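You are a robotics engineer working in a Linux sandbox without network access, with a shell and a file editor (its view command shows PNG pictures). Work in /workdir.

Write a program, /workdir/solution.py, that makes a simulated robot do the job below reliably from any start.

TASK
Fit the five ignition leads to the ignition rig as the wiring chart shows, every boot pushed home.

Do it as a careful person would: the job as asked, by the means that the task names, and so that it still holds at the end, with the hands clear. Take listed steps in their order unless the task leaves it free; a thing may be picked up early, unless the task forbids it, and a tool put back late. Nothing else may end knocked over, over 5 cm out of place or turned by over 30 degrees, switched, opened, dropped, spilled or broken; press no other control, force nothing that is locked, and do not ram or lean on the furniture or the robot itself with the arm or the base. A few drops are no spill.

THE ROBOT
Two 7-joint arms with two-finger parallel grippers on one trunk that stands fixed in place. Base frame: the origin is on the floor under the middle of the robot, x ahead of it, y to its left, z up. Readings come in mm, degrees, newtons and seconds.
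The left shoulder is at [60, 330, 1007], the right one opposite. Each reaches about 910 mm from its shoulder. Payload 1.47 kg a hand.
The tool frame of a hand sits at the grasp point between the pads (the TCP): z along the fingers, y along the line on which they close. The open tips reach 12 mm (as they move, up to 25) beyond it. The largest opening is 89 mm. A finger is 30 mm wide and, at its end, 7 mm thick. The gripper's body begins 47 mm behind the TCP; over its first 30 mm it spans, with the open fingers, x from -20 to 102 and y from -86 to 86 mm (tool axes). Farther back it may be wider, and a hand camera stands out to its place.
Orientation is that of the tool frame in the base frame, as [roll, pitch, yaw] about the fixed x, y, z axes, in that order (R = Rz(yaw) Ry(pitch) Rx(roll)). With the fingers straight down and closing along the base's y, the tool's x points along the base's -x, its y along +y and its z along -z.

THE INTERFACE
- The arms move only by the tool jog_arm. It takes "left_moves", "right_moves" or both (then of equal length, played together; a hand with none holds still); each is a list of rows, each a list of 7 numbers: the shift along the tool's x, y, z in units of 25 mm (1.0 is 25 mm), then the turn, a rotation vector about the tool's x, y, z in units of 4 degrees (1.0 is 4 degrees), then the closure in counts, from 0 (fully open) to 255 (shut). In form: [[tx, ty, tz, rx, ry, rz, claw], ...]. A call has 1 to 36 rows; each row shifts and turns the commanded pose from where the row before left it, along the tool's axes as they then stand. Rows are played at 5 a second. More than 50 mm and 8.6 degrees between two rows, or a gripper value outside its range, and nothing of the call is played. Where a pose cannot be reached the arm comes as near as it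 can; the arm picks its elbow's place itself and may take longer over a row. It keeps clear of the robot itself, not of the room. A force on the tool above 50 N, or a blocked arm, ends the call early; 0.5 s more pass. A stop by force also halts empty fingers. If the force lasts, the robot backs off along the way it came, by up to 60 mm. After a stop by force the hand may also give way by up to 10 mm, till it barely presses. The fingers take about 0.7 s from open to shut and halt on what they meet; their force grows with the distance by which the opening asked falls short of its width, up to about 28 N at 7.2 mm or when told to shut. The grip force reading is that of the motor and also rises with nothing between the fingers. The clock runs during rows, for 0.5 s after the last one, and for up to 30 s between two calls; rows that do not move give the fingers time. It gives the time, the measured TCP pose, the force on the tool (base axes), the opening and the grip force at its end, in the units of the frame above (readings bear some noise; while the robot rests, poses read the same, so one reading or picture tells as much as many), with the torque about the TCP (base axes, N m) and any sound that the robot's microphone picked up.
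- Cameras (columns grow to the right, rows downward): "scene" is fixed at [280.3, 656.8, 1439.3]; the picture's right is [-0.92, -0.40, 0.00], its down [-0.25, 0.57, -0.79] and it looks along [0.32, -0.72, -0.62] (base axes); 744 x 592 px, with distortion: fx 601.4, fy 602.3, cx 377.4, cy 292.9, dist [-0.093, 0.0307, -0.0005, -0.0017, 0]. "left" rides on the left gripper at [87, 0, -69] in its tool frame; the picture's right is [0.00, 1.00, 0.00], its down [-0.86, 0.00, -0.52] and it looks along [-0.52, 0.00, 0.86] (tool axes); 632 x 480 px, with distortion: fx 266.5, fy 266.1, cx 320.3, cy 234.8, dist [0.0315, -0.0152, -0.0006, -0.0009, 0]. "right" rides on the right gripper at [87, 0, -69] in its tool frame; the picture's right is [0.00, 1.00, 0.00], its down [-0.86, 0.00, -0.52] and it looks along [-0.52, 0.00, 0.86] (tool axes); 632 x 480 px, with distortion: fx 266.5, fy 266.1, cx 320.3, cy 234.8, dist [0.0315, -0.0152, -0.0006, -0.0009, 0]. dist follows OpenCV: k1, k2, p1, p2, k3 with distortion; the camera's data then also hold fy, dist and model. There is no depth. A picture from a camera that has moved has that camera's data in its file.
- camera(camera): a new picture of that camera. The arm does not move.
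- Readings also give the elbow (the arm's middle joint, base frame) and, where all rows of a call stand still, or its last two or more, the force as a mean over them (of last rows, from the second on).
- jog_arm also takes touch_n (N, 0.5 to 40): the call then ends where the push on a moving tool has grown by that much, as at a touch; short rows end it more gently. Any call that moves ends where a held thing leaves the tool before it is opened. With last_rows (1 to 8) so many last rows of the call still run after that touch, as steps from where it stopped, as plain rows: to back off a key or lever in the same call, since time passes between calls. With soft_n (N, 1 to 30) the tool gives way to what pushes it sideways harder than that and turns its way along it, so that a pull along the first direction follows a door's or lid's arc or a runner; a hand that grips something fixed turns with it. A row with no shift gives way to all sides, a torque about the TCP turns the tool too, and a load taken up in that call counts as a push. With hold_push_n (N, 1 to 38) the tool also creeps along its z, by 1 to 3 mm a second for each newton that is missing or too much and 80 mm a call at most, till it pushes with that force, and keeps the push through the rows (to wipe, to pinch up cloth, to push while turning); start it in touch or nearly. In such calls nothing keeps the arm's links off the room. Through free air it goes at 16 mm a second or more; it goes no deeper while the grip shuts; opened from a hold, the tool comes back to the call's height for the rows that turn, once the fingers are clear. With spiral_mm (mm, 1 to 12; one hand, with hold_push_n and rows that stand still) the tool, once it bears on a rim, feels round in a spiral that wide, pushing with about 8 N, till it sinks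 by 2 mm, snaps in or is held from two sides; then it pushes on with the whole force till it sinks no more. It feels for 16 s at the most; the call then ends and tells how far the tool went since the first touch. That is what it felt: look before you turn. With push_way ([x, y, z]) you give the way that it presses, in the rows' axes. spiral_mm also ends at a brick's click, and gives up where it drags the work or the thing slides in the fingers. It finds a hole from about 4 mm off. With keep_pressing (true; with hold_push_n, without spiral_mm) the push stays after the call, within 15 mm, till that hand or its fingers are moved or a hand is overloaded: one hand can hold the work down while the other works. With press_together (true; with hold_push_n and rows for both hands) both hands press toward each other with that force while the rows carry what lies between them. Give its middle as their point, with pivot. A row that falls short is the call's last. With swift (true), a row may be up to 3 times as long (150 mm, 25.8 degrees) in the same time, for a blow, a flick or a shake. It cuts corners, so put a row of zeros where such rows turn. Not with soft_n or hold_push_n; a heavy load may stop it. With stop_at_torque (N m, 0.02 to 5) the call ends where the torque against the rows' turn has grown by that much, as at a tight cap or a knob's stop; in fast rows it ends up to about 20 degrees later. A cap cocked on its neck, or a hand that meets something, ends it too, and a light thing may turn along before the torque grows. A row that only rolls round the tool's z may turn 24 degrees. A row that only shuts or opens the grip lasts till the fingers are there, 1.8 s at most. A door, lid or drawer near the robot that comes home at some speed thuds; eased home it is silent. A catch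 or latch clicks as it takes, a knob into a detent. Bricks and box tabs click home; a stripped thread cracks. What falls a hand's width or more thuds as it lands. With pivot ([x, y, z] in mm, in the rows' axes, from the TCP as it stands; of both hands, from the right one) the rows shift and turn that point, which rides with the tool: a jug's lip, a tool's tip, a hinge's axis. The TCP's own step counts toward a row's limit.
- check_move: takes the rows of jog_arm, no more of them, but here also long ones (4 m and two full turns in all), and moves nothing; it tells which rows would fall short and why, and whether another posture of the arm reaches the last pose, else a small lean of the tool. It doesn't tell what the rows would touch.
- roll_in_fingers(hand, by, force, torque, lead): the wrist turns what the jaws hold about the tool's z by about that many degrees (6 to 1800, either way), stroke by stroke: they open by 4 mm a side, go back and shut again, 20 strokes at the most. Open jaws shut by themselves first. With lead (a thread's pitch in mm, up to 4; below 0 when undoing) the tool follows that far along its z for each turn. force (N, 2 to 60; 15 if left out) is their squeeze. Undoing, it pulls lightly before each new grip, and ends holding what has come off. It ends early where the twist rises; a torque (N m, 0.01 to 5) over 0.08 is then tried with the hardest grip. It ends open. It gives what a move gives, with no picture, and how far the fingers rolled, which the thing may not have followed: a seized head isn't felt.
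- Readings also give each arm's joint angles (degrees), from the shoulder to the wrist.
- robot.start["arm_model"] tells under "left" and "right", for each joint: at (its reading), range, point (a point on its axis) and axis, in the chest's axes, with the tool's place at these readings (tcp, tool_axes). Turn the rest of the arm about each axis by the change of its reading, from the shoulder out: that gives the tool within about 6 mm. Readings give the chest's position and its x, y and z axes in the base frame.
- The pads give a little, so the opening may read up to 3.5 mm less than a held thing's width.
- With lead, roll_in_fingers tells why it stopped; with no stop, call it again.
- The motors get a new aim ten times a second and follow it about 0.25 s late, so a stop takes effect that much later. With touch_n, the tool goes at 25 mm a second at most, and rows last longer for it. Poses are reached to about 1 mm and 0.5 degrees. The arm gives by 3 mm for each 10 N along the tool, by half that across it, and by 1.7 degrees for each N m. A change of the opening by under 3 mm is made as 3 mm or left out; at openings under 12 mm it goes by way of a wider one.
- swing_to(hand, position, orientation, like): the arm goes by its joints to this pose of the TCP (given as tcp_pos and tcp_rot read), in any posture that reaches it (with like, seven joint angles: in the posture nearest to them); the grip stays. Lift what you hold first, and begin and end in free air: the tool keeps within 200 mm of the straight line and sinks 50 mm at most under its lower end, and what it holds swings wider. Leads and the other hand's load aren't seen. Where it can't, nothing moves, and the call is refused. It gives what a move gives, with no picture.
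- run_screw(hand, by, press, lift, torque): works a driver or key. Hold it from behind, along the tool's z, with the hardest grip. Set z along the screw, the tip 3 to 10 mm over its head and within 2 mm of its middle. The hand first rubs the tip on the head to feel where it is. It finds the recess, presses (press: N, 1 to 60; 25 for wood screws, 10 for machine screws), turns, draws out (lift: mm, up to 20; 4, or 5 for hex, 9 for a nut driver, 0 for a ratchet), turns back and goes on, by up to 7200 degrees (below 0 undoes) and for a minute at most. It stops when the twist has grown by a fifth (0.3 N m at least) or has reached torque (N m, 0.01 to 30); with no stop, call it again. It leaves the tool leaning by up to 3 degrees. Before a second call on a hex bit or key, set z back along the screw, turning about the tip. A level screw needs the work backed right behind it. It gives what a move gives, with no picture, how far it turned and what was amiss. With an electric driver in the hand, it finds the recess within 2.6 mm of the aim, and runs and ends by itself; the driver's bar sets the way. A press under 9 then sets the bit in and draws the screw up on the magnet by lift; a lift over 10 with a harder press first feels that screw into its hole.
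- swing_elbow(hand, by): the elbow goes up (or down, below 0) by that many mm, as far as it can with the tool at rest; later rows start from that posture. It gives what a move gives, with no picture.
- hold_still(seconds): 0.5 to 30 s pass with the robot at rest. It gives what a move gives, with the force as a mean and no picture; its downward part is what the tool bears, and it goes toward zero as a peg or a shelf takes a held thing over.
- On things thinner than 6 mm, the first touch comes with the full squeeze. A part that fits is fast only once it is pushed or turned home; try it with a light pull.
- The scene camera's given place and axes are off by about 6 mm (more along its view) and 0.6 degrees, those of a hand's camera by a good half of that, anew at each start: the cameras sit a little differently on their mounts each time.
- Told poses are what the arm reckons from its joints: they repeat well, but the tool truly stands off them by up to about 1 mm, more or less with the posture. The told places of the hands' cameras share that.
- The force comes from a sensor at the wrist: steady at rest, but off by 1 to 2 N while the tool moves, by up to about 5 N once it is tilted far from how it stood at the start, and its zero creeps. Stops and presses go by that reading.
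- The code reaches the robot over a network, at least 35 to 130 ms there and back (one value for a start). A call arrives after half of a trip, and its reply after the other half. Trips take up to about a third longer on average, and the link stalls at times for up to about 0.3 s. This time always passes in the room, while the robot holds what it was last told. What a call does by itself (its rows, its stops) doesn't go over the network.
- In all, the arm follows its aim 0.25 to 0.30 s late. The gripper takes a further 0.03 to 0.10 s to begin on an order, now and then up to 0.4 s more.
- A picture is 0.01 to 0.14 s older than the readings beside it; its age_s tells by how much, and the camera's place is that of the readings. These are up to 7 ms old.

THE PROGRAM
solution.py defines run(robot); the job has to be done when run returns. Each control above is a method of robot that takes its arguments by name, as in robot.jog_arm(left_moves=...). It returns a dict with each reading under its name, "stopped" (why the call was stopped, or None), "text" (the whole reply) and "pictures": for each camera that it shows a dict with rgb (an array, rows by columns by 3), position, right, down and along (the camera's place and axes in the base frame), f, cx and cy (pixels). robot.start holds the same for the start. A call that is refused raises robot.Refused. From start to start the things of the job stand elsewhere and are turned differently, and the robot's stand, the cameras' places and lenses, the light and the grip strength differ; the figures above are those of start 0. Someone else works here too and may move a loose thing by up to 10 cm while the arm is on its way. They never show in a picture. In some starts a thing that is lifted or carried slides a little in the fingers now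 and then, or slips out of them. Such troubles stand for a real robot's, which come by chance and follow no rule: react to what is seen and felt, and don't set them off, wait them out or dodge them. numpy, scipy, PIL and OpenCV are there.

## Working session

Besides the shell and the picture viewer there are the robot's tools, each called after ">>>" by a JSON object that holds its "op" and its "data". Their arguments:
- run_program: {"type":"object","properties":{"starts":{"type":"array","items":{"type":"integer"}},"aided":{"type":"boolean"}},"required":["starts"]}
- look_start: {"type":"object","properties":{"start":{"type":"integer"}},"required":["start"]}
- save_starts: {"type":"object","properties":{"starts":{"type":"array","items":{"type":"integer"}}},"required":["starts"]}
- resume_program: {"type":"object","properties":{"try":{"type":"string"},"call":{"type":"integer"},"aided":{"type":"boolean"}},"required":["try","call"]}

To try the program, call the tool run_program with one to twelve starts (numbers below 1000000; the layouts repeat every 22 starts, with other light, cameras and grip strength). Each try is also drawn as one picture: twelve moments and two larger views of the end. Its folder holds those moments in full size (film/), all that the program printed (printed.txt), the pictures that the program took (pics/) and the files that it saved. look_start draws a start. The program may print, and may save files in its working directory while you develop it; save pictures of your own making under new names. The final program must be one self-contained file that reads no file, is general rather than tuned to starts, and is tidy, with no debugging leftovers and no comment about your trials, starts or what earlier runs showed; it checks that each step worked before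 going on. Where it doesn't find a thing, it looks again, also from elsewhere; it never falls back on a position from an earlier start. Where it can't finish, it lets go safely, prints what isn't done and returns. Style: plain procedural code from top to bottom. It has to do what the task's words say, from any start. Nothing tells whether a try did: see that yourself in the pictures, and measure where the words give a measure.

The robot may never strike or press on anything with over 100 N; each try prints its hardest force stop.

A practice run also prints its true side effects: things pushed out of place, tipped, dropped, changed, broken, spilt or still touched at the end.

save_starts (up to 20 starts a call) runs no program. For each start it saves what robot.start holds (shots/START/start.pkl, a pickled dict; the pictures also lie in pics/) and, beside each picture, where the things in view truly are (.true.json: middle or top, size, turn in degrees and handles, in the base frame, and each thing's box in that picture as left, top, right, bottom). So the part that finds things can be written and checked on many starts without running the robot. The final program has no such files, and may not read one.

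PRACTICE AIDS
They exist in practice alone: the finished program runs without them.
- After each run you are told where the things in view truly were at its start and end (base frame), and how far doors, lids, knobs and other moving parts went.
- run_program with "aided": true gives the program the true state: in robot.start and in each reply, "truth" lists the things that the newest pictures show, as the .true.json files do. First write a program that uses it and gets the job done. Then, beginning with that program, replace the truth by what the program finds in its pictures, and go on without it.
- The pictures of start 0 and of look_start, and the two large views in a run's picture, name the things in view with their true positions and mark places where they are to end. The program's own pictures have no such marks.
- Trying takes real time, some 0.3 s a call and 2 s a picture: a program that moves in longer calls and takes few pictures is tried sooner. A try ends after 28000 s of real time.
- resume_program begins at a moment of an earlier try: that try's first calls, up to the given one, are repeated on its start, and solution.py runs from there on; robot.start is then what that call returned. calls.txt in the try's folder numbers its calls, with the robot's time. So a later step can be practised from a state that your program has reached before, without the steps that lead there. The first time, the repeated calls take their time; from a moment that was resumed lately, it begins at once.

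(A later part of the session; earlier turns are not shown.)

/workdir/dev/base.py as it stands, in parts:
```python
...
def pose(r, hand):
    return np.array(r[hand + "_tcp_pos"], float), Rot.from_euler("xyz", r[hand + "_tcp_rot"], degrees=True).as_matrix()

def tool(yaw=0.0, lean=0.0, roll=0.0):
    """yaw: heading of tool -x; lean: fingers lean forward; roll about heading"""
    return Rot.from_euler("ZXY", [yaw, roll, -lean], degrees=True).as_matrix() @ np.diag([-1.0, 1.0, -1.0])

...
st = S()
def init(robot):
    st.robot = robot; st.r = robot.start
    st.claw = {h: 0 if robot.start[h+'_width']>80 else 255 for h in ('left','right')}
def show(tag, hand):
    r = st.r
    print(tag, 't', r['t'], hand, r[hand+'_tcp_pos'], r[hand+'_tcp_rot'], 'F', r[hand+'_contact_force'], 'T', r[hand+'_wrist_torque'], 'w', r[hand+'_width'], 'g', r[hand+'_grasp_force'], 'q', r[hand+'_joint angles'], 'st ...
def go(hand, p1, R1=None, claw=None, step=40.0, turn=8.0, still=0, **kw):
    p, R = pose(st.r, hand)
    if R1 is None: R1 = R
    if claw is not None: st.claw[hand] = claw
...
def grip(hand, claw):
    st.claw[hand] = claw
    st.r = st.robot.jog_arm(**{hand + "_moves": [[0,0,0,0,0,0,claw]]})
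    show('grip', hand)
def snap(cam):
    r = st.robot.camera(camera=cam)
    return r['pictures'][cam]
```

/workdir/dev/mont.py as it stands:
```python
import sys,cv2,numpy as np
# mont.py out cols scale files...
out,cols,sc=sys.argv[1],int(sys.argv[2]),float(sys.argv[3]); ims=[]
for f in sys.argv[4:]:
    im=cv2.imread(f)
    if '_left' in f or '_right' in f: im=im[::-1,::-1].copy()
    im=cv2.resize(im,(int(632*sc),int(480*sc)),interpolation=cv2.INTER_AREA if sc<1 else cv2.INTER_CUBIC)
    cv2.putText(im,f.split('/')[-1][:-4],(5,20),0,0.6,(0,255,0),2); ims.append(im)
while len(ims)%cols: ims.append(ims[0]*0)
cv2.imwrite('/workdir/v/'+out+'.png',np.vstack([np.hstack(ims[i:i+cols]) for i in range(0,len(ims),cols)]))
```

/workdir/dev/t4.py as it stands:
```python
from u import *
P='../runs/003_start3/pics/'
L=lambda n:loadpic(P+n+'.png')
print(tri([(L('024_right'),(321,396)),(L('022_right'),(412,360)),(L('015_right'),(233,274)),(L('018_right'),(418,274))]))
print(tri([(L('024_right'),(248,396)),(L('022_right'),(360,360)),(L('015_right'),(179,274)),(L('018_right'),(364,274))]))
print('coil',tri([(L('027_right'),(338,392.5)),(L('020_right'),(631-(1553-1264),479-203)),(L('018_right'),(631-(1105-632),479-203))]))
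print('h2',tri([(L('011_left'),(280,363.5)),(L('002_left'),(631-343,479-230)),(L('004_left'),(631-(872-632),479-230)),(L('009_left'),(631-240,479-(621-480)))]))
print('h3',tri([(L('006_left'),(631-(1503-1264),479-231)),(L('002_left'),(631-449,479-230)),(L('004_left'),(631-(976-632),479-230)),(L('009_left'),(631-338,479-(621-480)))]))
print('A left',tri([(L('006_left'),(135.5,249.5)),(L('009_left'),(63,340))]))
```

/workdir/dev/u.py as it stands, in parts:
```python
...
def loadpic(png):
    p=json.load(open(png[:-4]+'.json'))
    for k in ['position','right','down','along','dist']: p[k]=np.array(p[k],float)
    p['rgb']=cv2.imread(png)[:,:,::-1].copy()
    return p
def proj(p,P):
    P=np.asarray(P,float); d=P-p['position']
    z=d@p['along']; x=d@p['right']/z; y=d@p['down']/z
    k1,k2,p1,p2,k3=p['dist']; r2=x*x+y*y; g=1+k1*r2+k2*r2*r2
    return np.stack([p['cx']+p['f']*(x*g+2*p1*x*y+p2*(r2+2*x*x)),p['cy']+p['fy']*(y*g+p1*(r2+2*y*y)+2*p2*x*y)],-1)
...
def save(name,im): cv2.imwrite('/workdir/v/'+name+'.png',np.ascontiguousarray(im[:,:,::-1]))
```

```bash
cd /workdir/dev; cat > t5.py <<'E'
from u import *
from scipy.optimize import least_squares
P='../runs/003_start3/pics/'
names=['002_left','004_left','006_left','009_left','011_left','015_right','018_right','020_right','022_right','024_right','027_right']
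pics={n:loadpic(P+n+'.png') for n in names}
Y=[262,202,142,82,-7,-37,-67,-97,-127,-208]
def patch(p,c,res=0.25,h=22):
    g=np.arange(-h,h+1e-6,res); Yy,Z=np.meshgrid(g,-g)
    uv=proj(p,np.stack([c[0]+0*Yy,c[1]-Yy,c[2]+Z],-1)).astype(np.float32)
    return cv2.remap(p['rgb'],uv[...,0],uv[...,1],cv2.INTER_CUBIC)
def tmpl(head,res=0.25):
    ri,ro=(6.3,7.6) if head else (4.2,5.3)
    h=ro+2.5; n=int(h/res); g=np.arange(-n,n+1)*res; r=np.hypot(*np.meshgrid(g,g))
    t=np.where(r<ri,0.1,np.where(r<ro,1,0.3)).astype(np.float32)
    return cv2.GaussianBlur(t,(0,0),0.4/res)
obs=[];tiles=[]
for n,p in pics.items():
    for i,y in enumerate(Y):
        c=np.array([569,y+(0 if 'left' in n else 0),793.5 if 'left' in n else 806.])
        if 'right' in n: c[0]=565
        uv=proj(p,c)
        if not(15<uv[0]<617 and 15<uv[1]<465): continue
        im=patch(p,c,h=18); g=np.sqrt(im[...,1:].astype(np.float32).mean(-1)+5)
        t=tmpl(i<4); m=cv2.matchTemplate(g,t,cv2.TM_CCOEFF_NORMED); a,b=np.unravel_index(m.argmax(),m.shape)
        o=(np.array([a,b])-(m.shape[0]-1)/2)*0.25
        q=c+[0,-o[1],-o[0]]
        if m.max()>0.62:
            obs.append((n,i,proj(p,q)))
            t=(255*(patch(p,q,0.2,16)/255.)**0.5).astype(np.uint8); cv2.putText(t,f'{n[:5]} {i} {m.max():.2f}',(0,12),0,0.45,(0,255,0)); tiles.append(t)
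while len(tiles)%10: tiles.append(tiles[0]*0)
save('a',np.vstack([np.hstack(tiles[i:i+10]) for i in range(0,len(tiles),10)]))
def corr(p,e):
    q=dict(p); B=np.stack([p['right'],p['down'],p['along']],1); q['position']=p['position']+B@e[:3]
    B2=B@Rot.from_rotvec(np.radians(e[3:6])).as_matrix(); q['right'],q['down'],q['along']=B2.T; return q
def res(v):
    S=v[12:].reshape(10,3); out=[]
    for n,i,uv in obs:
        out+=list((proj(corr(pics[n],v[:6] if 'left' in n else v[6:12]),S[i])-uv)/0.6)
    return np.r_[out,v[:12]/np.array([4,4,4,.4,.4,.4]*2),(S[:,2]-S[:,2].mean())/3,(S[:,0]-S[:,0].mean())/10,(S[:,1]-Y)/10]
r=least_squares(res,np.r_[np.zeros(12),np.array([[567,y,800] for y in Y]).ravel()],loss='soft_l1')
np.set_printoptions(precision=2,suppress=True)
print(r.x[:12].reshape(2,6));print(r.x[12:].reshape(10,3));print(r.fun[:2*len(obs)].reshape(-1,2).T*.6)
print(np.sqrt(np.diag(np.linalg.inv(r.jac.T@r.jac)))[:18])
E
python3 t5.py
```

```text
[[-0.64  3.76 -2.18  0.1   0.69 -0.02]
 [-1.08 -1.25 10.55 -0.44  0.94 -0.55]]
[[ 567.49  262.54  798.55]
 [ 569.14  202.99  797.52]
 [ 570.22  142.94  796.63]
 [ 571.79   82.06  795.63]
 [ 572.85   -0.32  796.15]
 [ 570.28  -35.93  797.98]
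 [ 569.44  -65.65  799.58]
 [ 569.63  -96.11  799.52]
 [ 569.62 -126.29  799.6 ]
 [ 571.81 -206.69  798.41]]
[[ 0.64  0.34  0.05 -0.11 -0.25 -0.04 -0.04 -0.17  0.25  0.15  0.54  0.53
  -2.57 -0.01 -0.43 -0.39  0.11 -0.11 -0.   -0.26 -0.3  -0.86 -0.2   0.13
  -0.05  1.27  0.42 -0.14 -0.01  0.32  0.04]
 [ 1.77  1.74  1.47  1.66 -0.58 -0.33 -0.64 -0.49  0.24  0.21 -0.07  0.1
  -0.71  0.03 -0.29 -0.45  0.36 -0.3   0.    0.87  0.3   0.03  0.39  0.11
   0.   -0.02 -0.23 -0.18 -0.81 -0.2  -0.01]]
[2.37 2.32 1.9  0.39 0.35 0.16 2.43 1.82 1.87 0.52 0.33 0.21 1.83 2.38
 3.   1.57 2.41 2.7 ]
```

View /workdir/v/a.png

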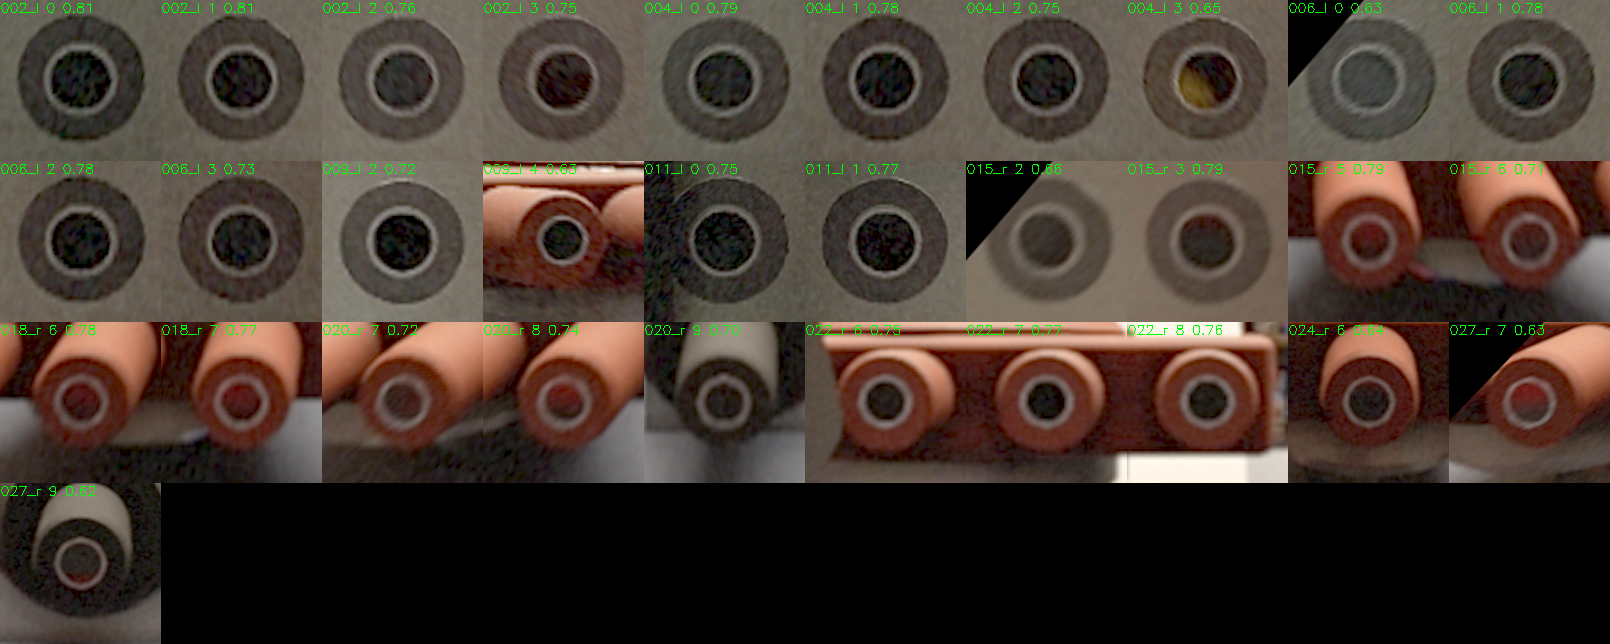

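```bash
cd /workdir; cat > dev/e2.py <<'E'
def boots(r):
    t=r.get('truth')
    if isinstance(t,dict): t=t['things']
    return [(b['name'],b['centre'],b.get('yaw'),b.get('tilt')) for b in t if 'boot' in b['name']]
def fit(hand,c,yaw,back,sock,tipd):
    u=np.array([np.cos(np.radians(yaw)),np.sin(np.radians(yaw)),0])
    g=np.array(c)-back*u
    go(hand,[g[0],g[1],830],tool(yaw),claw=140,still=2); snap(hand)
    go(hand,[g[0],g[1],745],touch_n=4,step=10); 
    p,R=pose(st.r,hand)
    go(hand,[g[0],g[1],p[2]+4],tool(yaw))
    grip(hand,255); snap(hand)
    p,R=pose(st.r,hand); dz=p[2]-c[2]; print('dz',dz)
    go(hand,[g[0],g[1],830],step=20,still=2); snap(hand); snap('scene')
    go(hand,[sock[0]-back-tipd-15,sock[1],sock[2]+dz],tool(0),step=20,turn=5,still=3); snap(hand); snap('scene')
    print(boots(st.robot.camera(camera='scene')))
    for i in range(14):
        p,R=pose(st.r,hand)
        st.r=st.robot.jog_arm(**{hand+'_moves':[[-(10 if i==0 else 2)/25,0,0,0,0,0,255]]}); show('push',hand)
        if 'sound' in st.r['text'] or 'click' in st.r['text']: print(st.r['text'])
        if st.r[hand+'_contact_force'][0]<-30 or st.r['stopped']: break
    snap(hand); print(boots(st.robot.camera(camera='scene')))
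def run(robot):
    init(robot)
    go('right',[400,-300,950],tool(0))
    for c in (40,80,120,160,180,200,220): grip('right',c)
    fit('left',[502,192,748],87,9,[570,262.5,797.5],33)
E
cat dev/base.py dev/e2.py > solution.py
```

```text
(no output)
```

>>> {"op": "run_program", "data": {"starts": [3], "aided": true}}

```text
start 3: the program ran to its end; ended at 36 s after 37 calls; force stops 0; side effects: none; picture: runs/004_start3/film.png
truly, at the start (base frame, mm): plug lead middle [316.0, 24.0, 744.0]; long boot middle [319.0, 298.0, 748.0], turned -1.0 degrees; short boot middle [307.0, -239.0, 747.0], turned -1.0 degrees; plug lead middle [491.0, -82.0, 744.0]; long boot middle [502.0, 192.0, 748.0], turned -3.0 degrees; short boot middle [474.0, -345.0, 747.0], turned -3.0 degrees; plug lead middle [392.0, 32.0, 744.0]; long boot middle [413.0, 305.0, 748.0], turned -5.0 degrees; short boot middle [366.0, -231.0, 747.0], turned -5.0 degrees; plug lead middle [445.0, 28.0, 744.0]; long boot middle [460.0, 301.0, 748.0], turned -4.0 degrees; short boot middle [425.0, -235.0, 747.0], turned -4.0 degrees; coil lead middle [524.0, -132.0, 744.0]; short boot middle [525.0, 36.0, 747.0], turned -1.0 degrees; short boot middle [520.0, -301.0, 747.0], turned -1.0 degrees
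truly, at the end (base frame, mm): plug lead middle [316.0, 24.0, 744.0]; long boot middle [319.0, 298.0, 748.0], turned -1.0 degrees; short boot middle [307.0, -239.0, 747.0], turned -1.0 degrees; plug lead middle [491.0, -82.0, 744.0]; long boot middle [502.0, 192.0, 748.0], turned -3.0 degrees; short boot middle [474.0, -345.0, 747.0], turned -3.0 degrees; plug lead middle [392.0, 32.0, 744.0]; long boot middle [413.0, 305.0, 748.0], turned -5.0 degrees; short boot middle [366.0, -231.0, 747.0], turned -5.0 degrees; plug lead middle [445.0, 28.0, 744.0]; long boot middle [460.0, 301.0, 748.0], turned -4.0 degrees; short boot middle [425.0, -235.0, 747.0], turned -4.0 degrees; coil lead middle [524.0, -132.0, 744.0]; short boot middle [525.0, 36.0, 747.0], turned -1.0 degrees; short boot middle [520.0, -301.0, 747.0], turned -1.0 degrees; wiring chart middle [825.0, 64.0, 873.0], turned -90.0 degrees
0.0] w 0.0 g 23.1 q [24.6, 12.2, -16.6, 126.9, 5.2, 41.6, -175.4] stop None []
push t 27.6 left [528.7, 262.5, 830.8] [180.0, 0.0, -179.9] F [-0.1, 0.1, -0.1] T [-0.02, -0.03, 0.0] w 0.0 g 23.5 q [24.5, 12.6, -16.6, 126.4, 5.3, 41.7, -175.5] stop None []
push t 28.4 left [530.5, 262.9, 831.0] [180.0, 0.0, -179.9] F [-0.1, 0.0, -0.1] T [0.0, -0.03, 0.0] w 0.0 g 22.4 q [24.4, 12.8, -16.6, 126.0, 5.4, 41.8, -175.7] stop None []
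push t 29.2 left [532.6, 262.6, 830.9] [180.0, 0.0, -179.9] F [0.1, 0.1, 0.0] T [0.0, 0.01, -0.01] w 0.0 g 22.9 q [24.3, 13.2, -16.5, 125.5, 5.5, 42.0, -175.8] stop None []
push t 30.0 left [534.9, 262.6, 831.2] [180.0, 0.0, -179.9] F [-0.1, 0.1, 0.0] T [-0.03, -0.03, 0.0] w 0.0 g 22.5 q [24.2, 13.5, -16.5, 125.0, 5.6, 42.1, -175.9] stop None []
push t 30.8 left [536.3, 263.2, 831.1] [180.0, 0.0, -179.9] F [-0.3, 0.1, 0.0] T [-0.02, -0.06, 0.0] w 0.0 g 22.8 q [24.1, 13.8, -16.4, 124.7, 5.7, 42.2, -176.0] stop None []
push t 31.7 left [538.7, 262.5, 831.0] [180.0, 0.0, -179.9] F [-0.3, 0.1, -0.1] T [-0.01, -0.04, 0.0] w 0.0 g 22.2 q [20.7, 14.0, -13.0, 124.2, 4.6, 42.3, -175.2] stop None []
push t 32.5 left [540.6, 262.6, 830.8] [180.0, 0.0, -179.9] F [-0.4, 0.1, -0.1] T [-0.01, -0.07, 0.0] w 0.0 g 22.4 q [20.6, 14.3, -13.0, 123.7, 4.7, 42.5, -175.3] stop None []
push t 33.3 left [543.4, 262.5, 831.1] [180.0, 0.0, -179.9] F [-0.4, 0.0, 0.0] T [-0.01, -0.07, -0.01] w 0.0 g 22.7 q [20.5, 14.7, -12.9, 123.1, 4.8, 42.7, -175.4] stop None []
push t 34.1 left [544.2, 262.2, 831.2] [180.0, 0.0, -179.9] F [-0.4, 0.1, -0.1] T [-0.02, -0.05, 0.0] w 0.0 g 22.6 q [20.5, 14.9, -12.9, 122.9, 4.8, 42.7, -175.4] stop None []
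push t 34.9 left [546.3, 262.1, 830.8] [180.0, 0.0, -179.9] F [-0.4, 0.0, -0.1] T [0.0, -0.07, -0.01] w 0.0 g 22.6 q [20.4, 15.2, -12.8, 122.4, 4.9, 42.9, -175.5] stop None []
push t 35.7 left [548.2, 262.8, 831.1] [180.0, 0.0, -179.9] F [-0.3, 0.1, -0.1] T [-0.01, -0.05, 0.0] w 0.0 g 23.0 q [20.3, 15.5, -12.8, 122.0, 5.0, 43.0, -175.6] stop None []
[('long boot', [319.0, 298.0, 748.0], -1.0, 90), ('short boot', [307.0, -239.0, 747.0], -1.0, 90), ('long boot', [502.0, 192.0, 748.0], -3.0, 90), ('short boot', [474.0, -345.0, 747.0], -3.0, 90), ('long boot', [413.0, 305.0, 748.0], -5.0, 90), ('short boot', [366.0, -231.0, 747.0], -5.0, 90), ('long boot', [460.0, 301.0, 748.0], -4.0, 90), ('short boot', [425.0, -235.0, 747.0], -4.0, 90), ('short boot', [525.0, 36.0, 747.0], -1.0, 90), ('short boot', [520.0, -301.0, 747.0], -1.0, 90)]
```

```bash
cd /workdir; head -16 runs/004_start3/printed.txt | cut -c1-220
```

```text
go t 2.2 right [399.4, -300.6, 950.0] [179.9, 0.0, 179.9] F [0.0, 0.2, 0.4] T [-0.02, 0.0, 0.0] w 88.8 g 0.1 q [35.2, -27.4, -27.5, 143.0, -13.8, 62.4, -163.0] stop None []
grip t 3.2 right [399.5, -300.2, 950.2] [-180.0, 0.0, 179.9] F [0.0, -0.2, 0.0] T [0.03, 0.01, 0.0] w 74.8 g 0.1 q [35.2, -27.4, -27.4, 143.0, -13.8, 62.4, -163.0] stop None []
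grip t 4.2 right [399.5, -300.3, 950.2] [-180.0, 0.0, 179.9] F [0.0, 0.0, -0.3] T [0.01, 0.0, 0.0] w 60.8 g 0.1 q [35.2, -27.4, -27.4, 143.0, -13.8, 62.4, -163.0] stop None []
grip t 5.2 right [399.5, -300.3, 950.2] [-180.0, 0.0, 179.9] F [0.3, 0.0, 0.3] T [0.01, 0.05, 0.0] w 46.8 g 0.0 q [35.2, -27.4, -27.4, 143.0, -13.8, 62.4, -163.0] stop None []
grip t 6.2 right [399.5, -300.3, 950.2] [-180.0, 0.0, 179.9] F [0.4, -0.1, 0.2] T [0.02, 0.06, 0.0] w 32.9 g 0.1 q [35.2, -27.4, -27.4, 143.0, -13.8, 62.4, -163.0] stop None []
grip t 7.1 right [399.5, -300.2, 950.2] [-180.0, 0.0, 179.9] F [0.1, -0.2, 0.0] T [0.03, 0.01, 0.0] w 25.9 g 0.0 q [35.2, -27.4, -27.4, 143.0, -13.8, 62.4, -163.0] stop None []
grip t 8.1 right [399.5, -300.3, 950.2] [-180.0, 0.0, 179.9] F [0.2, -0.2, 0.2] T [0.03, 0.03, 0.0] w 18.8 g 0.1 q [35.2, -27.4, -27.4, 143.0, -13.8, 62.4, -163.0] stop None []
grip t 9.1 right [399.5, -300.2, 950.2] [-180.0, 0.0, 179.9] F [-0.1, -0.1, 0.2] T [0.02, -0.01, 0.0] w 12.0 g 0.0 q [35.2, -27.4, -27.4, 143.0, -13.8, 62.4, -163.0] stop None []
go t 12.3 left [500.8, 182.8, 829.6] [-180.0, 0.0, -93.0] F [0.0, 0.2, 0.2] T [-0.02, -0.01, 0.0] w 40.0 g 0.0 q [48.8, 12.5, -30.7, 128.3, 9.6, 41.3, -81.6] stop None []
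go t 15.5 left [501.5, 183.1, 777.1] [-179.8, 0.0, -93.0] F [-2.2, 0.7, 2.2] T [-0.03, -0.27, 0.05] w 40.0 g 0.1 q [47.9, 20.2, -29.0, 129.3, 17.3, 33.8, -87.0] stop stopped in row 7 (left hand): the force on the tool ch
go t 16.3 left [502.1, 182.7, 781.5] [-179.9, 0.0, -93.1] F [-0.1, 0.1, -0.2] T [-0.01, -0.02, 0.0] w 40.0 g 0.1 q [48.0, 19.8, -29.2, 129.0, 16.7, 34.7, -86.7] stop None []
grip t 17.5 left [501.4, 183.0, 781.4] [-180.0, 0.1, -93.1] F [-0.2, 0.1, -0.1] T [0.0, -0.02, 0.01] w 0.0 g 22.3 q [48.1, 19.6, -29.2, 129.2, 16.7, 34.6, -86.7] stop None []
dz 33.39999999999998
go t 19.2 left [502.2, 182.6, 830.0] [-179.9, 0.0, -93.0] F [-0.1, 0.0, 0.0] T [0.02, -0.02, 0.0] w 0.0 g 22.8 q [49.8, 12.8, -31.8, 128.0, 10.1, 41.4, -82.0] stop None []
go t 24.1 left [512.7, 262.7, 831.2] [180.0, 0.0, -179.9] F [-0.3, 0.0, 0.0] T [0.01, -0.06, 0.0] w 0.0 g 23.2 q [31.0, 10.2, -22.7, 129.9, 6.0, 40.8, -175.8] stop None []
[('long boot', [319.0, 298.0, 748.0], -1.0, 90), ('short boot', [307.0, -239.0, 747.0], -1.0, 90), ('long boot', [502.0, 192.0, 748.0], -3.0, 90), ('short boot', [474.0, -345.0, 747.0], -3.0, 90), ('long boot', [413.0, 3
```

```bash
cd /workdir; ls runs/004_start3/film runs/004_start3/pics; grep -n "stopped in" runs/004_start3/printed.txt | cut -c150-600;  python3 - <<'E'
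import cv2,glob,numpy as np
f=sorted(glob.glob('runs/004_start3/pics/*scene.png'))
ims=[cv2.resize(cv2.imread(x)[150:420,200:500],None,fx=3,fy=3,interpolation=cv2.INTER_CUBIC) for x in f[1:3]]
cv2.imwrite('v/a.png',np.hstack(ims))
E
```

```text
runs/004_start3/film:
00_0s.png
01_5s.png
02_12s.png
03_17s.png
04_19s.png
05_24s.png
06_24s.png
07_24s.png
08_30s.png
09_36s.png
10_36s.png
11_36s.png

runs/004_start3/pics:
000_left.json
000_left.png
000_right.json
000_right.png
000_scene.json
000_scene.png
012_left.json
012_left.png
017_left.json
017_left.png
019_left.json
019_left.png
020_scene.json
020_scene.png
022_left.json
022_left.png
023_scene.json
023_scene.png
024_scene.json
024_scene.png
041_left.json
041_left.png
042_scene.json
042_scene.png
, 33.8, -87.0] stop stopped in row 7 (left hand): the force on the tool changed by as much as was asked; the commanded pose now lies on the row's line, as far along as the tool got []
```

View /workdir/runs/004_start3/film.png

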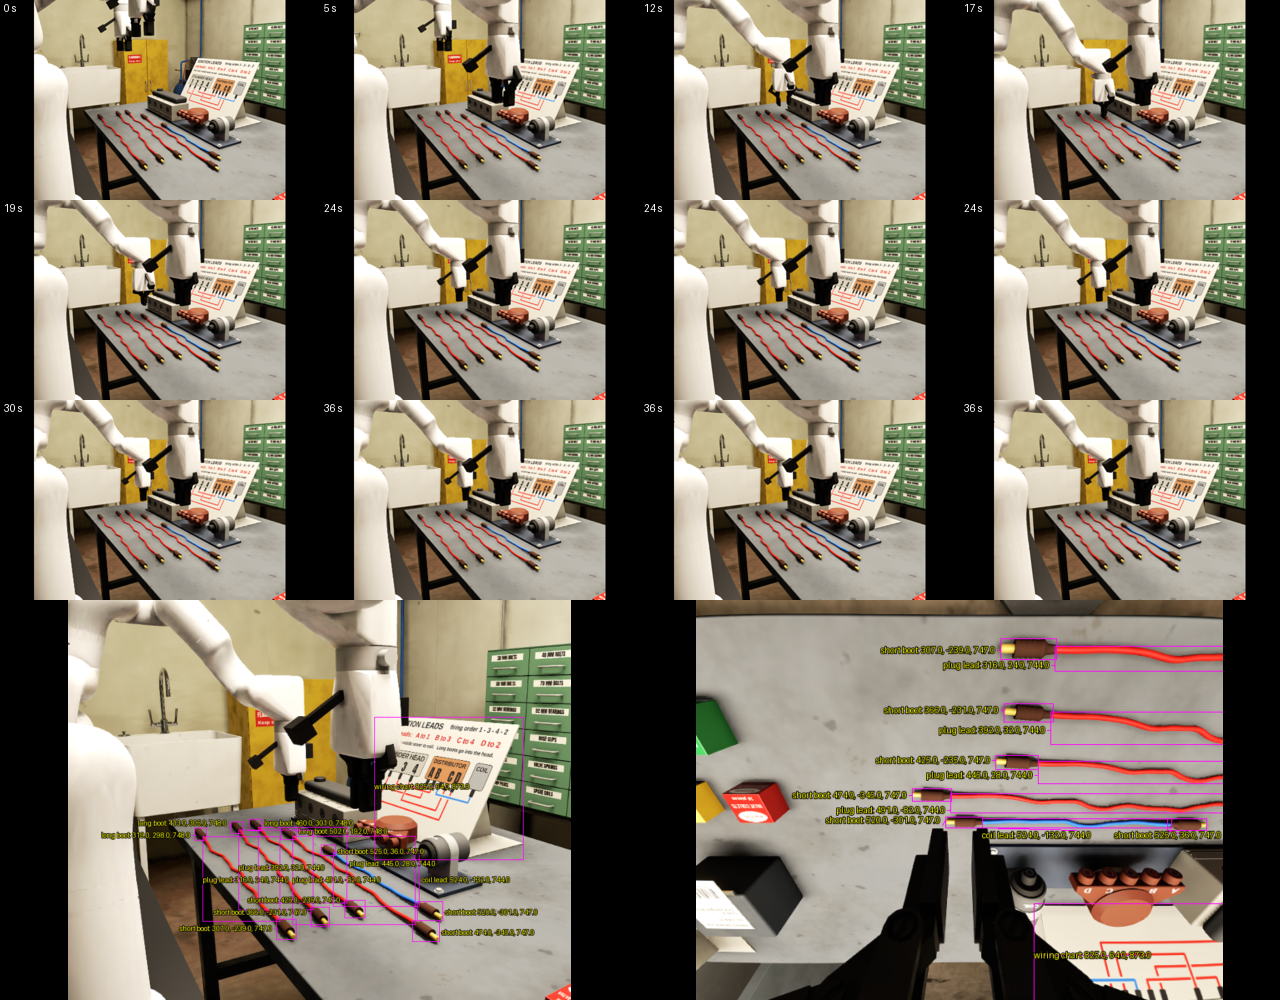

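View /workdir/v/a.png

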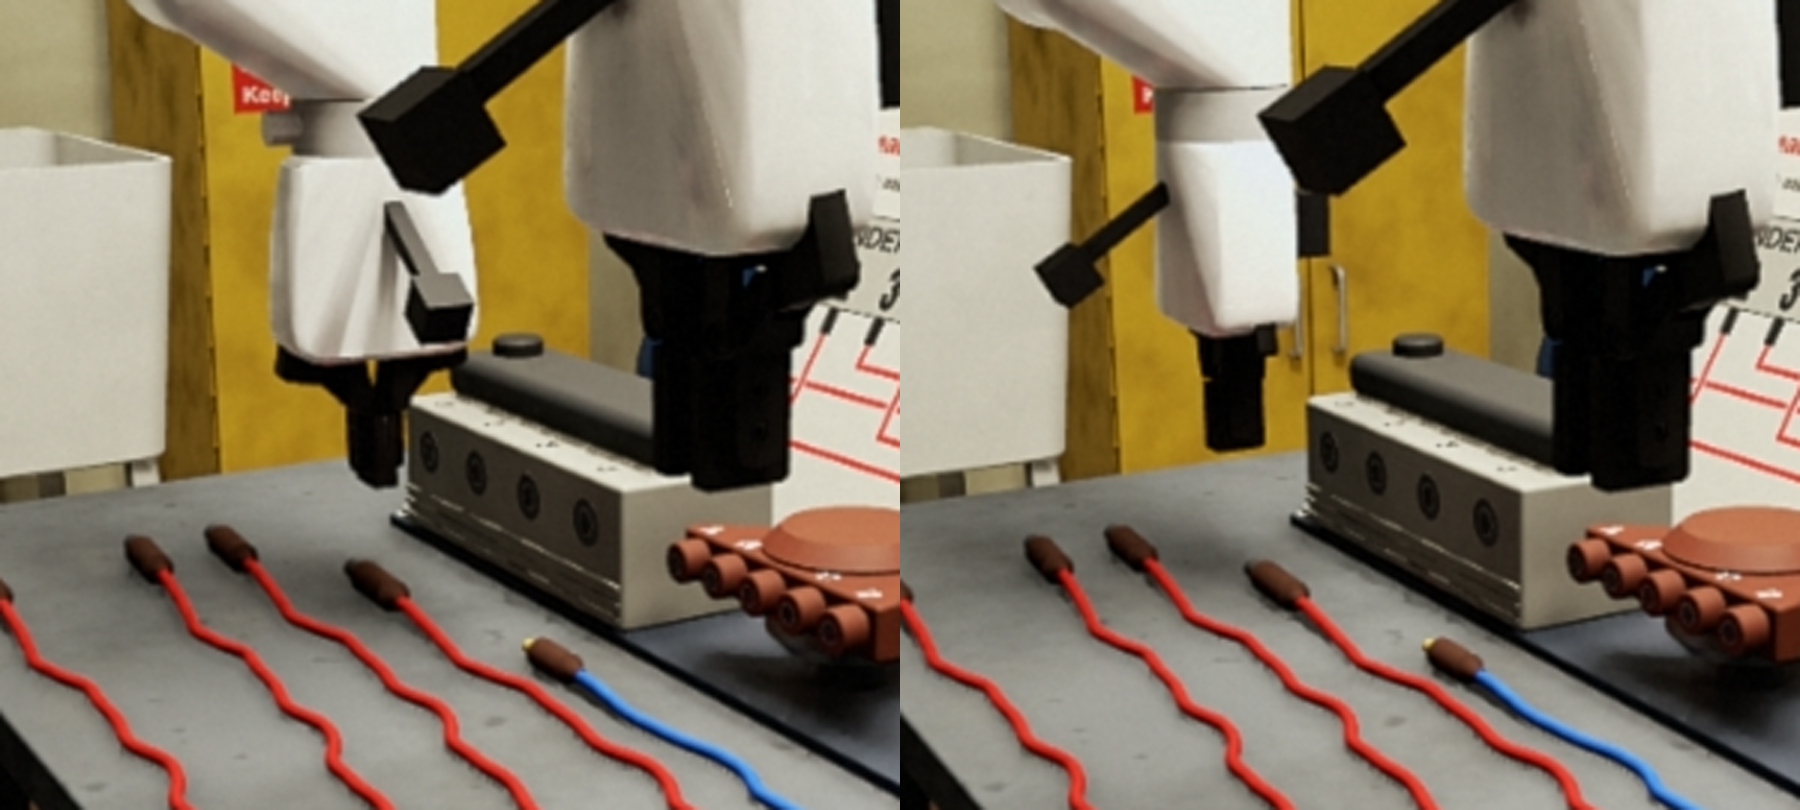

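```bash
cd /workdir; python3 - <<'E'
s=open('dev/e2.py').read()
s=s[:s.index('def run')]
s+='''
def run(robot):
    init(robot)
    go('right',[330,-420,930],tool(55))
    for c in (0,100,140,170,185,205,255): grip('right',c); snap('scene')
    go('right',[330,-420,930],tool(-35),claw=185,still=2); snap('scene')
    go('right',[400,-300,950],tool(0))
    fit('left',[460,301,748],86,9,[570,262.5,797.5],33)
'''
open('dev/e2.py','w').write(s)
s=open('dev/base.py').read()
s=s[:s.index('def show')]+'''def show(tag, hand):
    r = st.r
    extra=[l for l in r['text'].split('\\n') if not l.startswith(('t:','left','right','chest','stopped'))]
    print(tag, r['t'], hand[0], r[hand+'_tcp_pos'], 'F', r[hand+'_contact_force'], 'T', r[hand+'_wrist_torque'], 'w', r[hand+'_width'], (r['stopped'] or '')[:90], extra or '')
'''+s[s.index('def go('):]
open('dev/base.py','w').write(s)
E
cat dev/base.py dev/e2.py > solution.py
```

```text
(no output)
```

>>> {"op": "run_program", "data": {"starts": [3], "aided": true}}

```text
start 3: the program ran to its end; ended at 45 s after 47 calls; force stops 0; side effects: ignition lead a is still touched; picture: runs/005_start3/film.png
truly, at the start (base frame, mm): plug lead middle [316.0, 24.0, 744.0]; long boot middle [319.0, 298.0, 748.0], turned -1.0 degrees; short boot middle [307.0, -239.0, 747.0], turned -1.0 degrees; plug lead middle [491.0, -82.0, 744.0]; long boot middle [502.0, 192.0, 748.0], turned -3.0 degrees; short boot middle [474.0, -345.0, 747.0], turned -3.0 degrees; plug lead middle [392.0, 32.0, 744.0]; long boot middle [413.0, 305.0, 748.0], turned -5.0 degrees; short boot middle [366.0, -231.0, 747.0], turned -5.0 degrees; plug lead middle [445.0, 28.0, 744.0]; long boot middle [460.0, 301.0, 748.0], turned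 -4.0 degrees; short boot middle [425.0, -235.0, 747.0], turned -4.0 degrees; coil lead middle [524.0, -132.0, 744.0]; short boot middle [525.0, 36.0, 747.0], turned -1.0 degrees; short boot middle [520.0, -301.0, 747.0], turned -1.0 degrees
truly, at the end (base frame, mm): plug lead middle [316.0, 24.0, 744.0]; long boot middle [319.0, 298.0, 748.0], turned -1.0 degrees; short boot middle [307.0, -239.0, 747.0], turned -1.0 degrees; plug lead middle [491.0, -82.0, 744.0]; long boot middle [502.0, 192.0, 748.0], turned -3.0 degrees; short boot middle [474.0, -345.0, 747.0], turned -3.0 degrees; plug lead middle [392.0, 32.0, 744.0]; short boot middle [366.0, -231.0, 747.0], turned -5.0 degrees; plug lead middle [421.0, 85.0, 763.0]; long boot middle [552.0, 260.0, 799.0], turned -93.0 degrees; short boot middle [428.0, -170.0, 748.0], turned 11.0 degrees; coil lead middle [524.0, -132.0, 744.0]; short boot middle [525.0, 36.0, 747.0], turned -1.0 degrees; short boot middle [520.0, -301.0, 747.0], turned -1.0 degrees; wiring chart middle [825.0, 64.0, 873.0], turned -90.0 degrees; box of valve collets middle [480.0, -570.0, 756.0], turned -90.0 degrees
.0, 0.1] T [0.01, -0.04, 0.0] w 40.0  
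grip 26.5 l [459.8, 291.4, 768.2] F [-0.1, 0.3, 0.1] T [0.01, 0.0, 0.0] w 11.2  
dz 20.200000000000045
go 28.4 l [459.1, 292.3, 829.3] F [-0.1, 0.1, -0.5] T [-0.01, -0.02, 0.0] w 11.2  
go 33.4 l [513.3, 261.8, 819.5] F [0.0, -0.1, -0.4] T [0.0, -0.04, 0.02] w 16.8  
[('long boot', [319.0, 298.0, 748.0], -1.0, 90), ('short boot', [307.0, -239.0, 747.0], -1.0, 90), ('long boot', [502.0, 192.0, 748.0], -3.0, 90), ('short boot', [474.0, -345.0, 747.0], -3.0, 90), ('long boot', [413.0, 305.0, 748.0], -5.0, 90), ('short boot', [366.0, -231.0, 747.0], -5.0, 90), ('long boot', [524.0, 261.0, 799.0], -90.0, 90), ('short boot', [428.0, -176.0, 748.0], 10.0, 90), ('short boot', [525.0, 36.0, 747.0], -1.0, 90), ('short boot', [520.0, -301.0, 747.0], -1.0, 90)]
push 34.4 l [523.4, 262.0, 819.6] F [-0.1, -0.2, -0.4] T [0.0, -0.04, 0.03] w 16.8  
push 35.2 l [524.9, 262.7, 819.4] F [-0.3, -0.2, -0.3] T [0.03, -0.06, 0.03] w 16.8  
push 36.0 l [526.9, 262.7, 819.4] F [-0.3, -0.1, -0.2] T [-0.01, -0.07, 0.02] w 16.8  
push 36.8 l [528.8, 261.8, 818.6] F [-2.6, -1.0, -0.3] T [-0.01, -0.02, 0.0] w 16.8  
push 37.8 l [530.9, 261.6, 818.6] F [-1.7, -1.9, -2.2] T [-0.07, 0.05, -0.05] w 16.8  
push 38.7 l [532.1, 261.7, 818.5] F [-2.1, -1.9, -1.7] T [-0.04, 0.03, -0.04] w 16.8  
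push 39.5 l [532.6, 261.6, 818.7] F [-5.0, -2.0, -0.5] T [-0.06, 0.02, -0.05] w 16.8  
push 40.3 l [533.6, 261.6, 818.6] F [-7.5, -1.4, 0.8] T [-0.04, 0.05, -0.02] w 16.8  
push 41.1 l [536.5, 261.8, 818.7] F [-5.2, -1.8, -1.4] T [-0.03, 0.07, -0.04] w 16.8  
push 41.9 l [538.4, 261.6, 818.6] F [-5.7, -1.8, -0.9] T [-0.04, 0.06, -0.04] w 16.8  
push 42.7 l [539.8, 261.7, 818.8] F [-8.5, -1.7, 0.7] T [-0.03, 0.06, -0.03] w 16.8  
push 43.5 l [540.3, 261.6, 818.9] F [-11.0, -1.6, 2.0] T [-0.01, 0.05, -0.02] w 16.8  
push 44.4 l [541.2, 261.7, 818.8] F [-16.0, -1.1, 4.5] T [-0.02, 0.04, 0.0] w 16.3  
push 45.2 l [541.6, 261.7, 818.9] F [-18.5, -0.3, 5.8] T [-0.02, 0.06, 0.02] w 16.3  
[('long boot', [319.0, 298.0, 748.0], -1.0, 90), ('short boot', [307.0, -239.0, 747.0], -1.0, 90), ('long boot', [502.0, 192.0, 748.0], -3.0, 90), ('short boot', [474.0, -345.0, 747.0], -3.0, 90), ('long boot', [413.0, 305.0, 748.0], -5.0, 90), ('short boot', [366.0, -231.0, 747.0], -5.0, 90), ('long boot', [552.0, 260.0, 799.0], -93.0, 89), ('short boot', [428.0, -170.0, 748.0], 11.0, 90), ('short boot', [525.0, 36.0, 747.0], -1.0, 90), ('short boot', [520.0, -301.0, 747.0], -1.0, 90)]
```

```bash
cd /workdir; sed -n 11,16p runs/005_start3/printed.txt | cut -c1-200; ls runs/005_start3/pics/*.png | tr '\n' ' ' | sed 's/runs.005_start3.pics.//g'; python3 dev/mont.py b 3 1 $(ls runs/005_start3/pics/*.png | tail -9 | grep -v 'scene') $(ls runs/005_start3/pics/*scene.png | tail -1); cd dev; cat > t6.py <<'E'
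from u import *
f=sorted(glob.glob('../runs/005_start3/pics/*scene.png'))[1:9]
ims=[]
for i,x in enumerate(f):
    p=loadpic(x); yaw=np.radians(55 if i<7 else -35)
    e=np.array([-np.sin(np.radians(55)),np.cos(np.radians(55)),0]); c=np.array([330,-420,930.])
    a,b=np.meshgrid(np.arange(-110,110,0.5),np.arange(150,-40,-0.5))
    uv=proj(p,c+a[...,None]*e+b[...,None]*np.array([0,0,1.])).astype(np.float32)
    im=(255*(cv2.remap(p['rgb'],uv[...,0],uv[...,1],cv2.INTER_CUBIC)/255.)**0.6).astype(np.uint8)
    for k in range(-100,101,20):
        for m in range(-20,150,20): cv2.circle(im,(int((k+110)*2),int((150-m)*2)),2 if k and m else 3,(0,255,0) if k and m else (255,0,0),-1)
    ims.append(im)
save('a',np.vstack([np.hstack(ims[:4]),np.hstack(ims[4:])]))
E
python3 t6.py
```

```text
go 20.8 l [459.0, 291.6, 829.8] F [0.1, 0.1, -0.1] T [-0.01, 0.0, 0.0] w 40.0  
go 24.5 l [459.5, 293.0, 764.1] F [-0.4, 0.3, 1.3] T [0.02, -0.08, 0.0] w 40.0 stopped in row 8 (left hand): the force on the tool changed by as much as was asked; the c 
go 25.3 l [459.7, 291.1, 767.7] F [-0.3, 0.0, 0.1] T [0.01, -0.04, 0.0] w 40.0  
grip 26.5 l [459.8, 291.4, 768.2] F [-0.1, 0.3, 0.1] T [0.01, 0.0, 0.0] w 11.2  
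dz 20.200000000000045
go 28.4 l [459.1, 292.3, 829.3] F [-0.1, 0.1, -0.5] T [-0.01, -0.02, 0.0] w 11.2  
000_left.png 000_right.png 000_scene.png 004_scene.png 006_scene.png 008_scene.png 010_scene.png 012_scene.png 014_scene.png 016_scene.png 018_scene.png 022_left.png 027_left.png 029_left.png 030_scene.png 032_left.png 033_scene.png 034_scene.png 051_left.png 052_scene.png 
```

View /workdir/v/a.png

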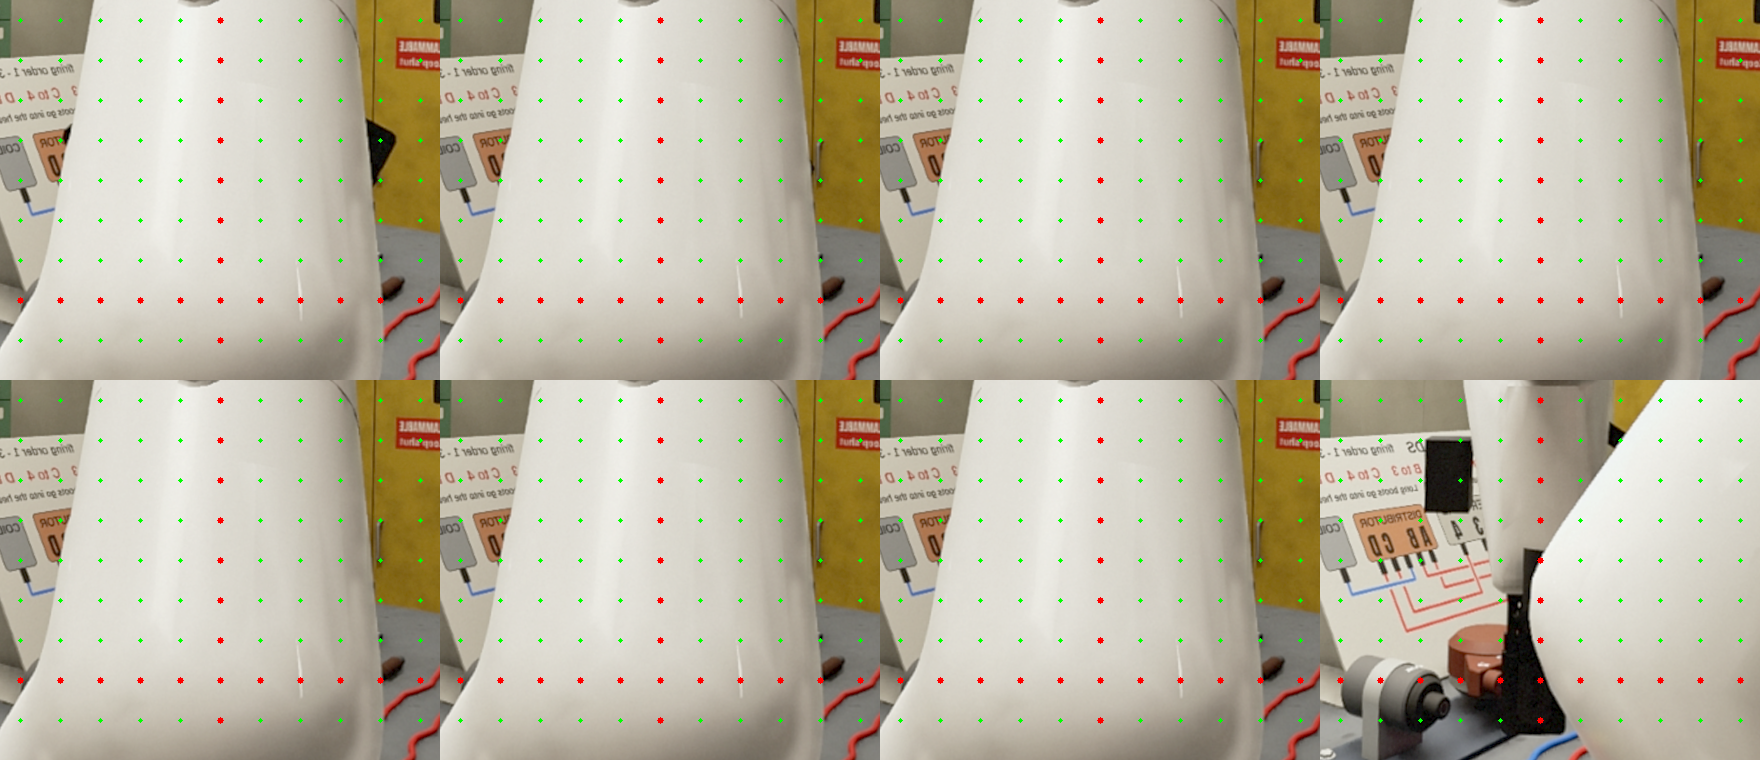

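View /workdir/v/b.png

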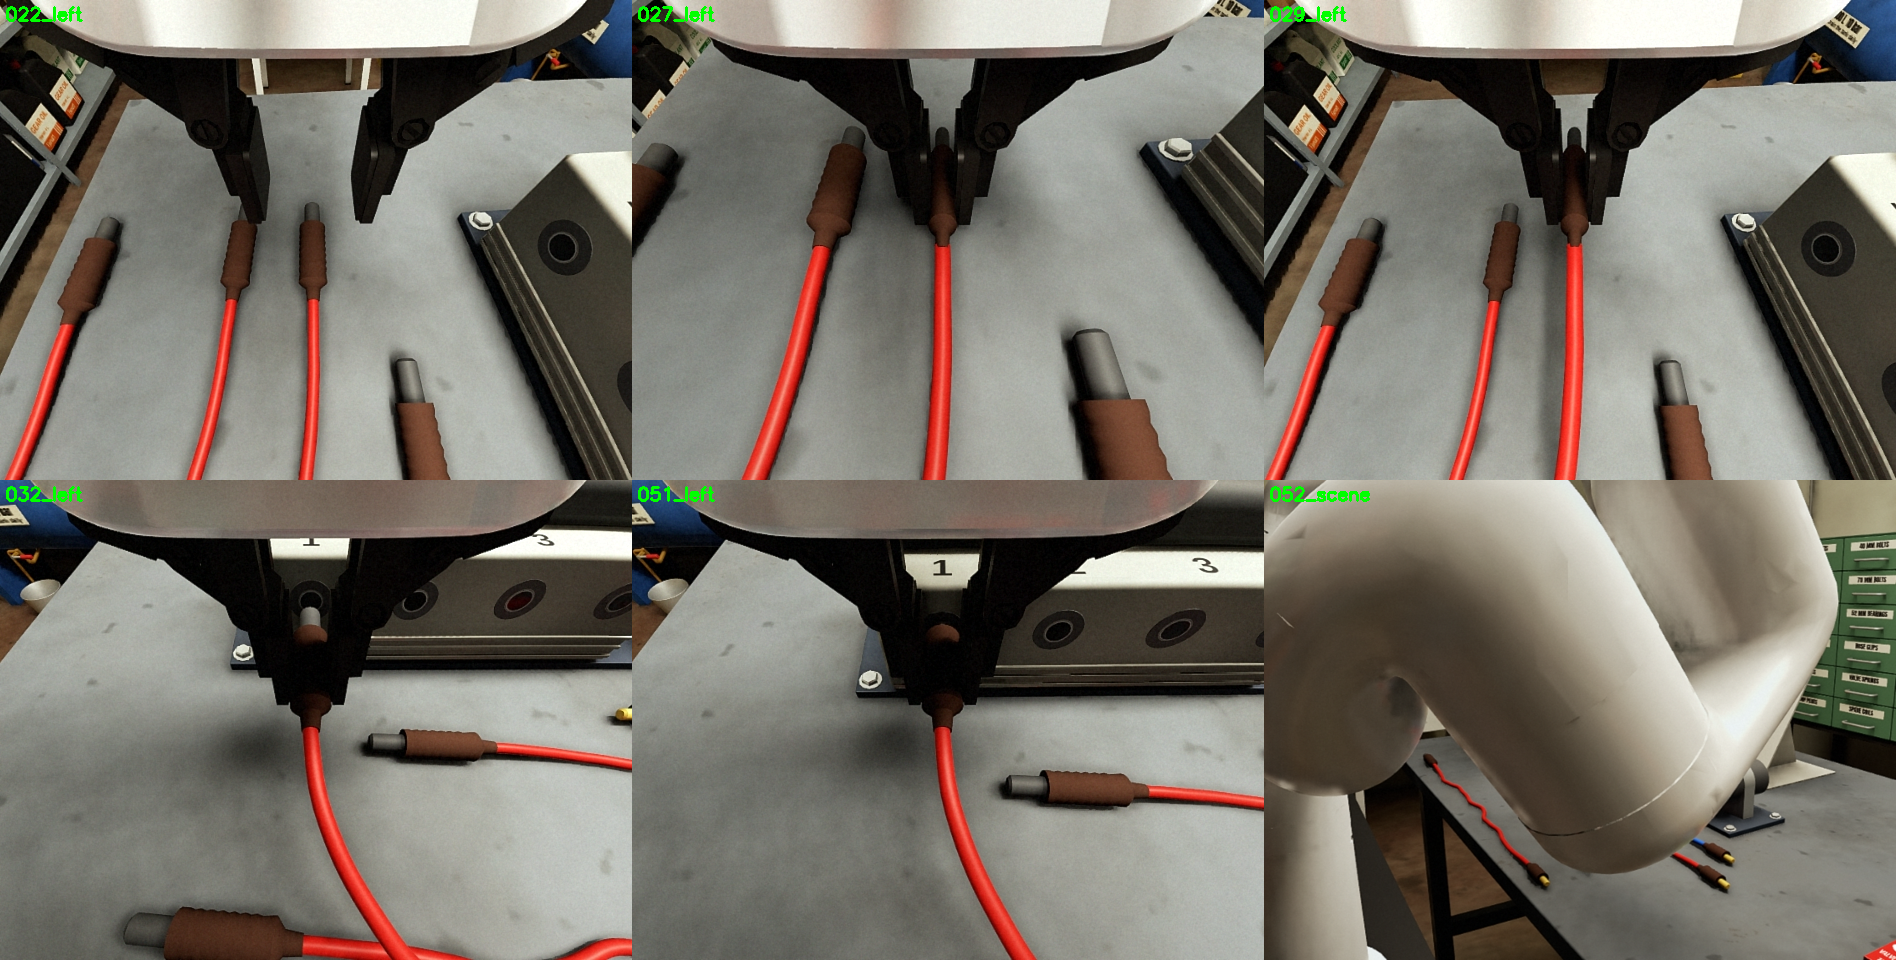

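```bash
cd /workdir; python3 - <<'E'
s=open('dev/e2.py').read()
s=s[:s.index('def run')]
s=s.replace("p[2]+4]","p[2]+1.5]").replace("print(boots(st.robot.camera(camera='scene')))","print([b for b in boots(st.robot.camera(camera=hand)) if b[1][2]>760])").replace("range(14)","range(22)").replace("<-30","<-36").replace("if 'sound' in st.r['text'] or 'click' in st.r['text']: print(st.r['text'])","pass").replace("; snap('scene')","")
s+='''
def up(hand): print([b for b in boots(st.robot.camera(camera=hand)) if b[1][2]>760])
def run(robot):
    init(robot); hand='left'
    for i in range(10):
        st.r=st.robot.jog_arm(**{hand+'_moves':[[-2/25,0,0,0,0,0,255]]}); show('push',hand)
        if st.r[hand+'_contact_force'][0]<-36 or st.r['stopped']: break
    up(hand)
    for i in range(8):
        st.r=st.robot.jog_arm(**{hand+'_moves':[[2/25,0,0,0,0,0,255]]}); show('pull',hand)
        if st.r[hand+'_contact_force'][0]>3 or st.r['stopped']: break
    up(hand)
    grip(hand,180); up(hand)
    p,R=pose(st.r,hand)
    go(hand,p+[0,0,50]); up(hand)
    go(hand,[450,300,950]); up(hand)
    go('right',[330,-200,950],tool(0));snap('right')
    fit('right',[428,-170,747],-79,8,[570,-6,798.5],22.5)
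    grip('right',185); up('right')
    p,R=pose(st.r,'right')
    go('right',p+[0,0,50]); up('right')
    go('right',[450,-100,950]); up('right')
'''
open('dev/e3.py','w').write(s)
E
cat dev/base.py dev/e3.py > solution.py
```

```text
(no output)
```

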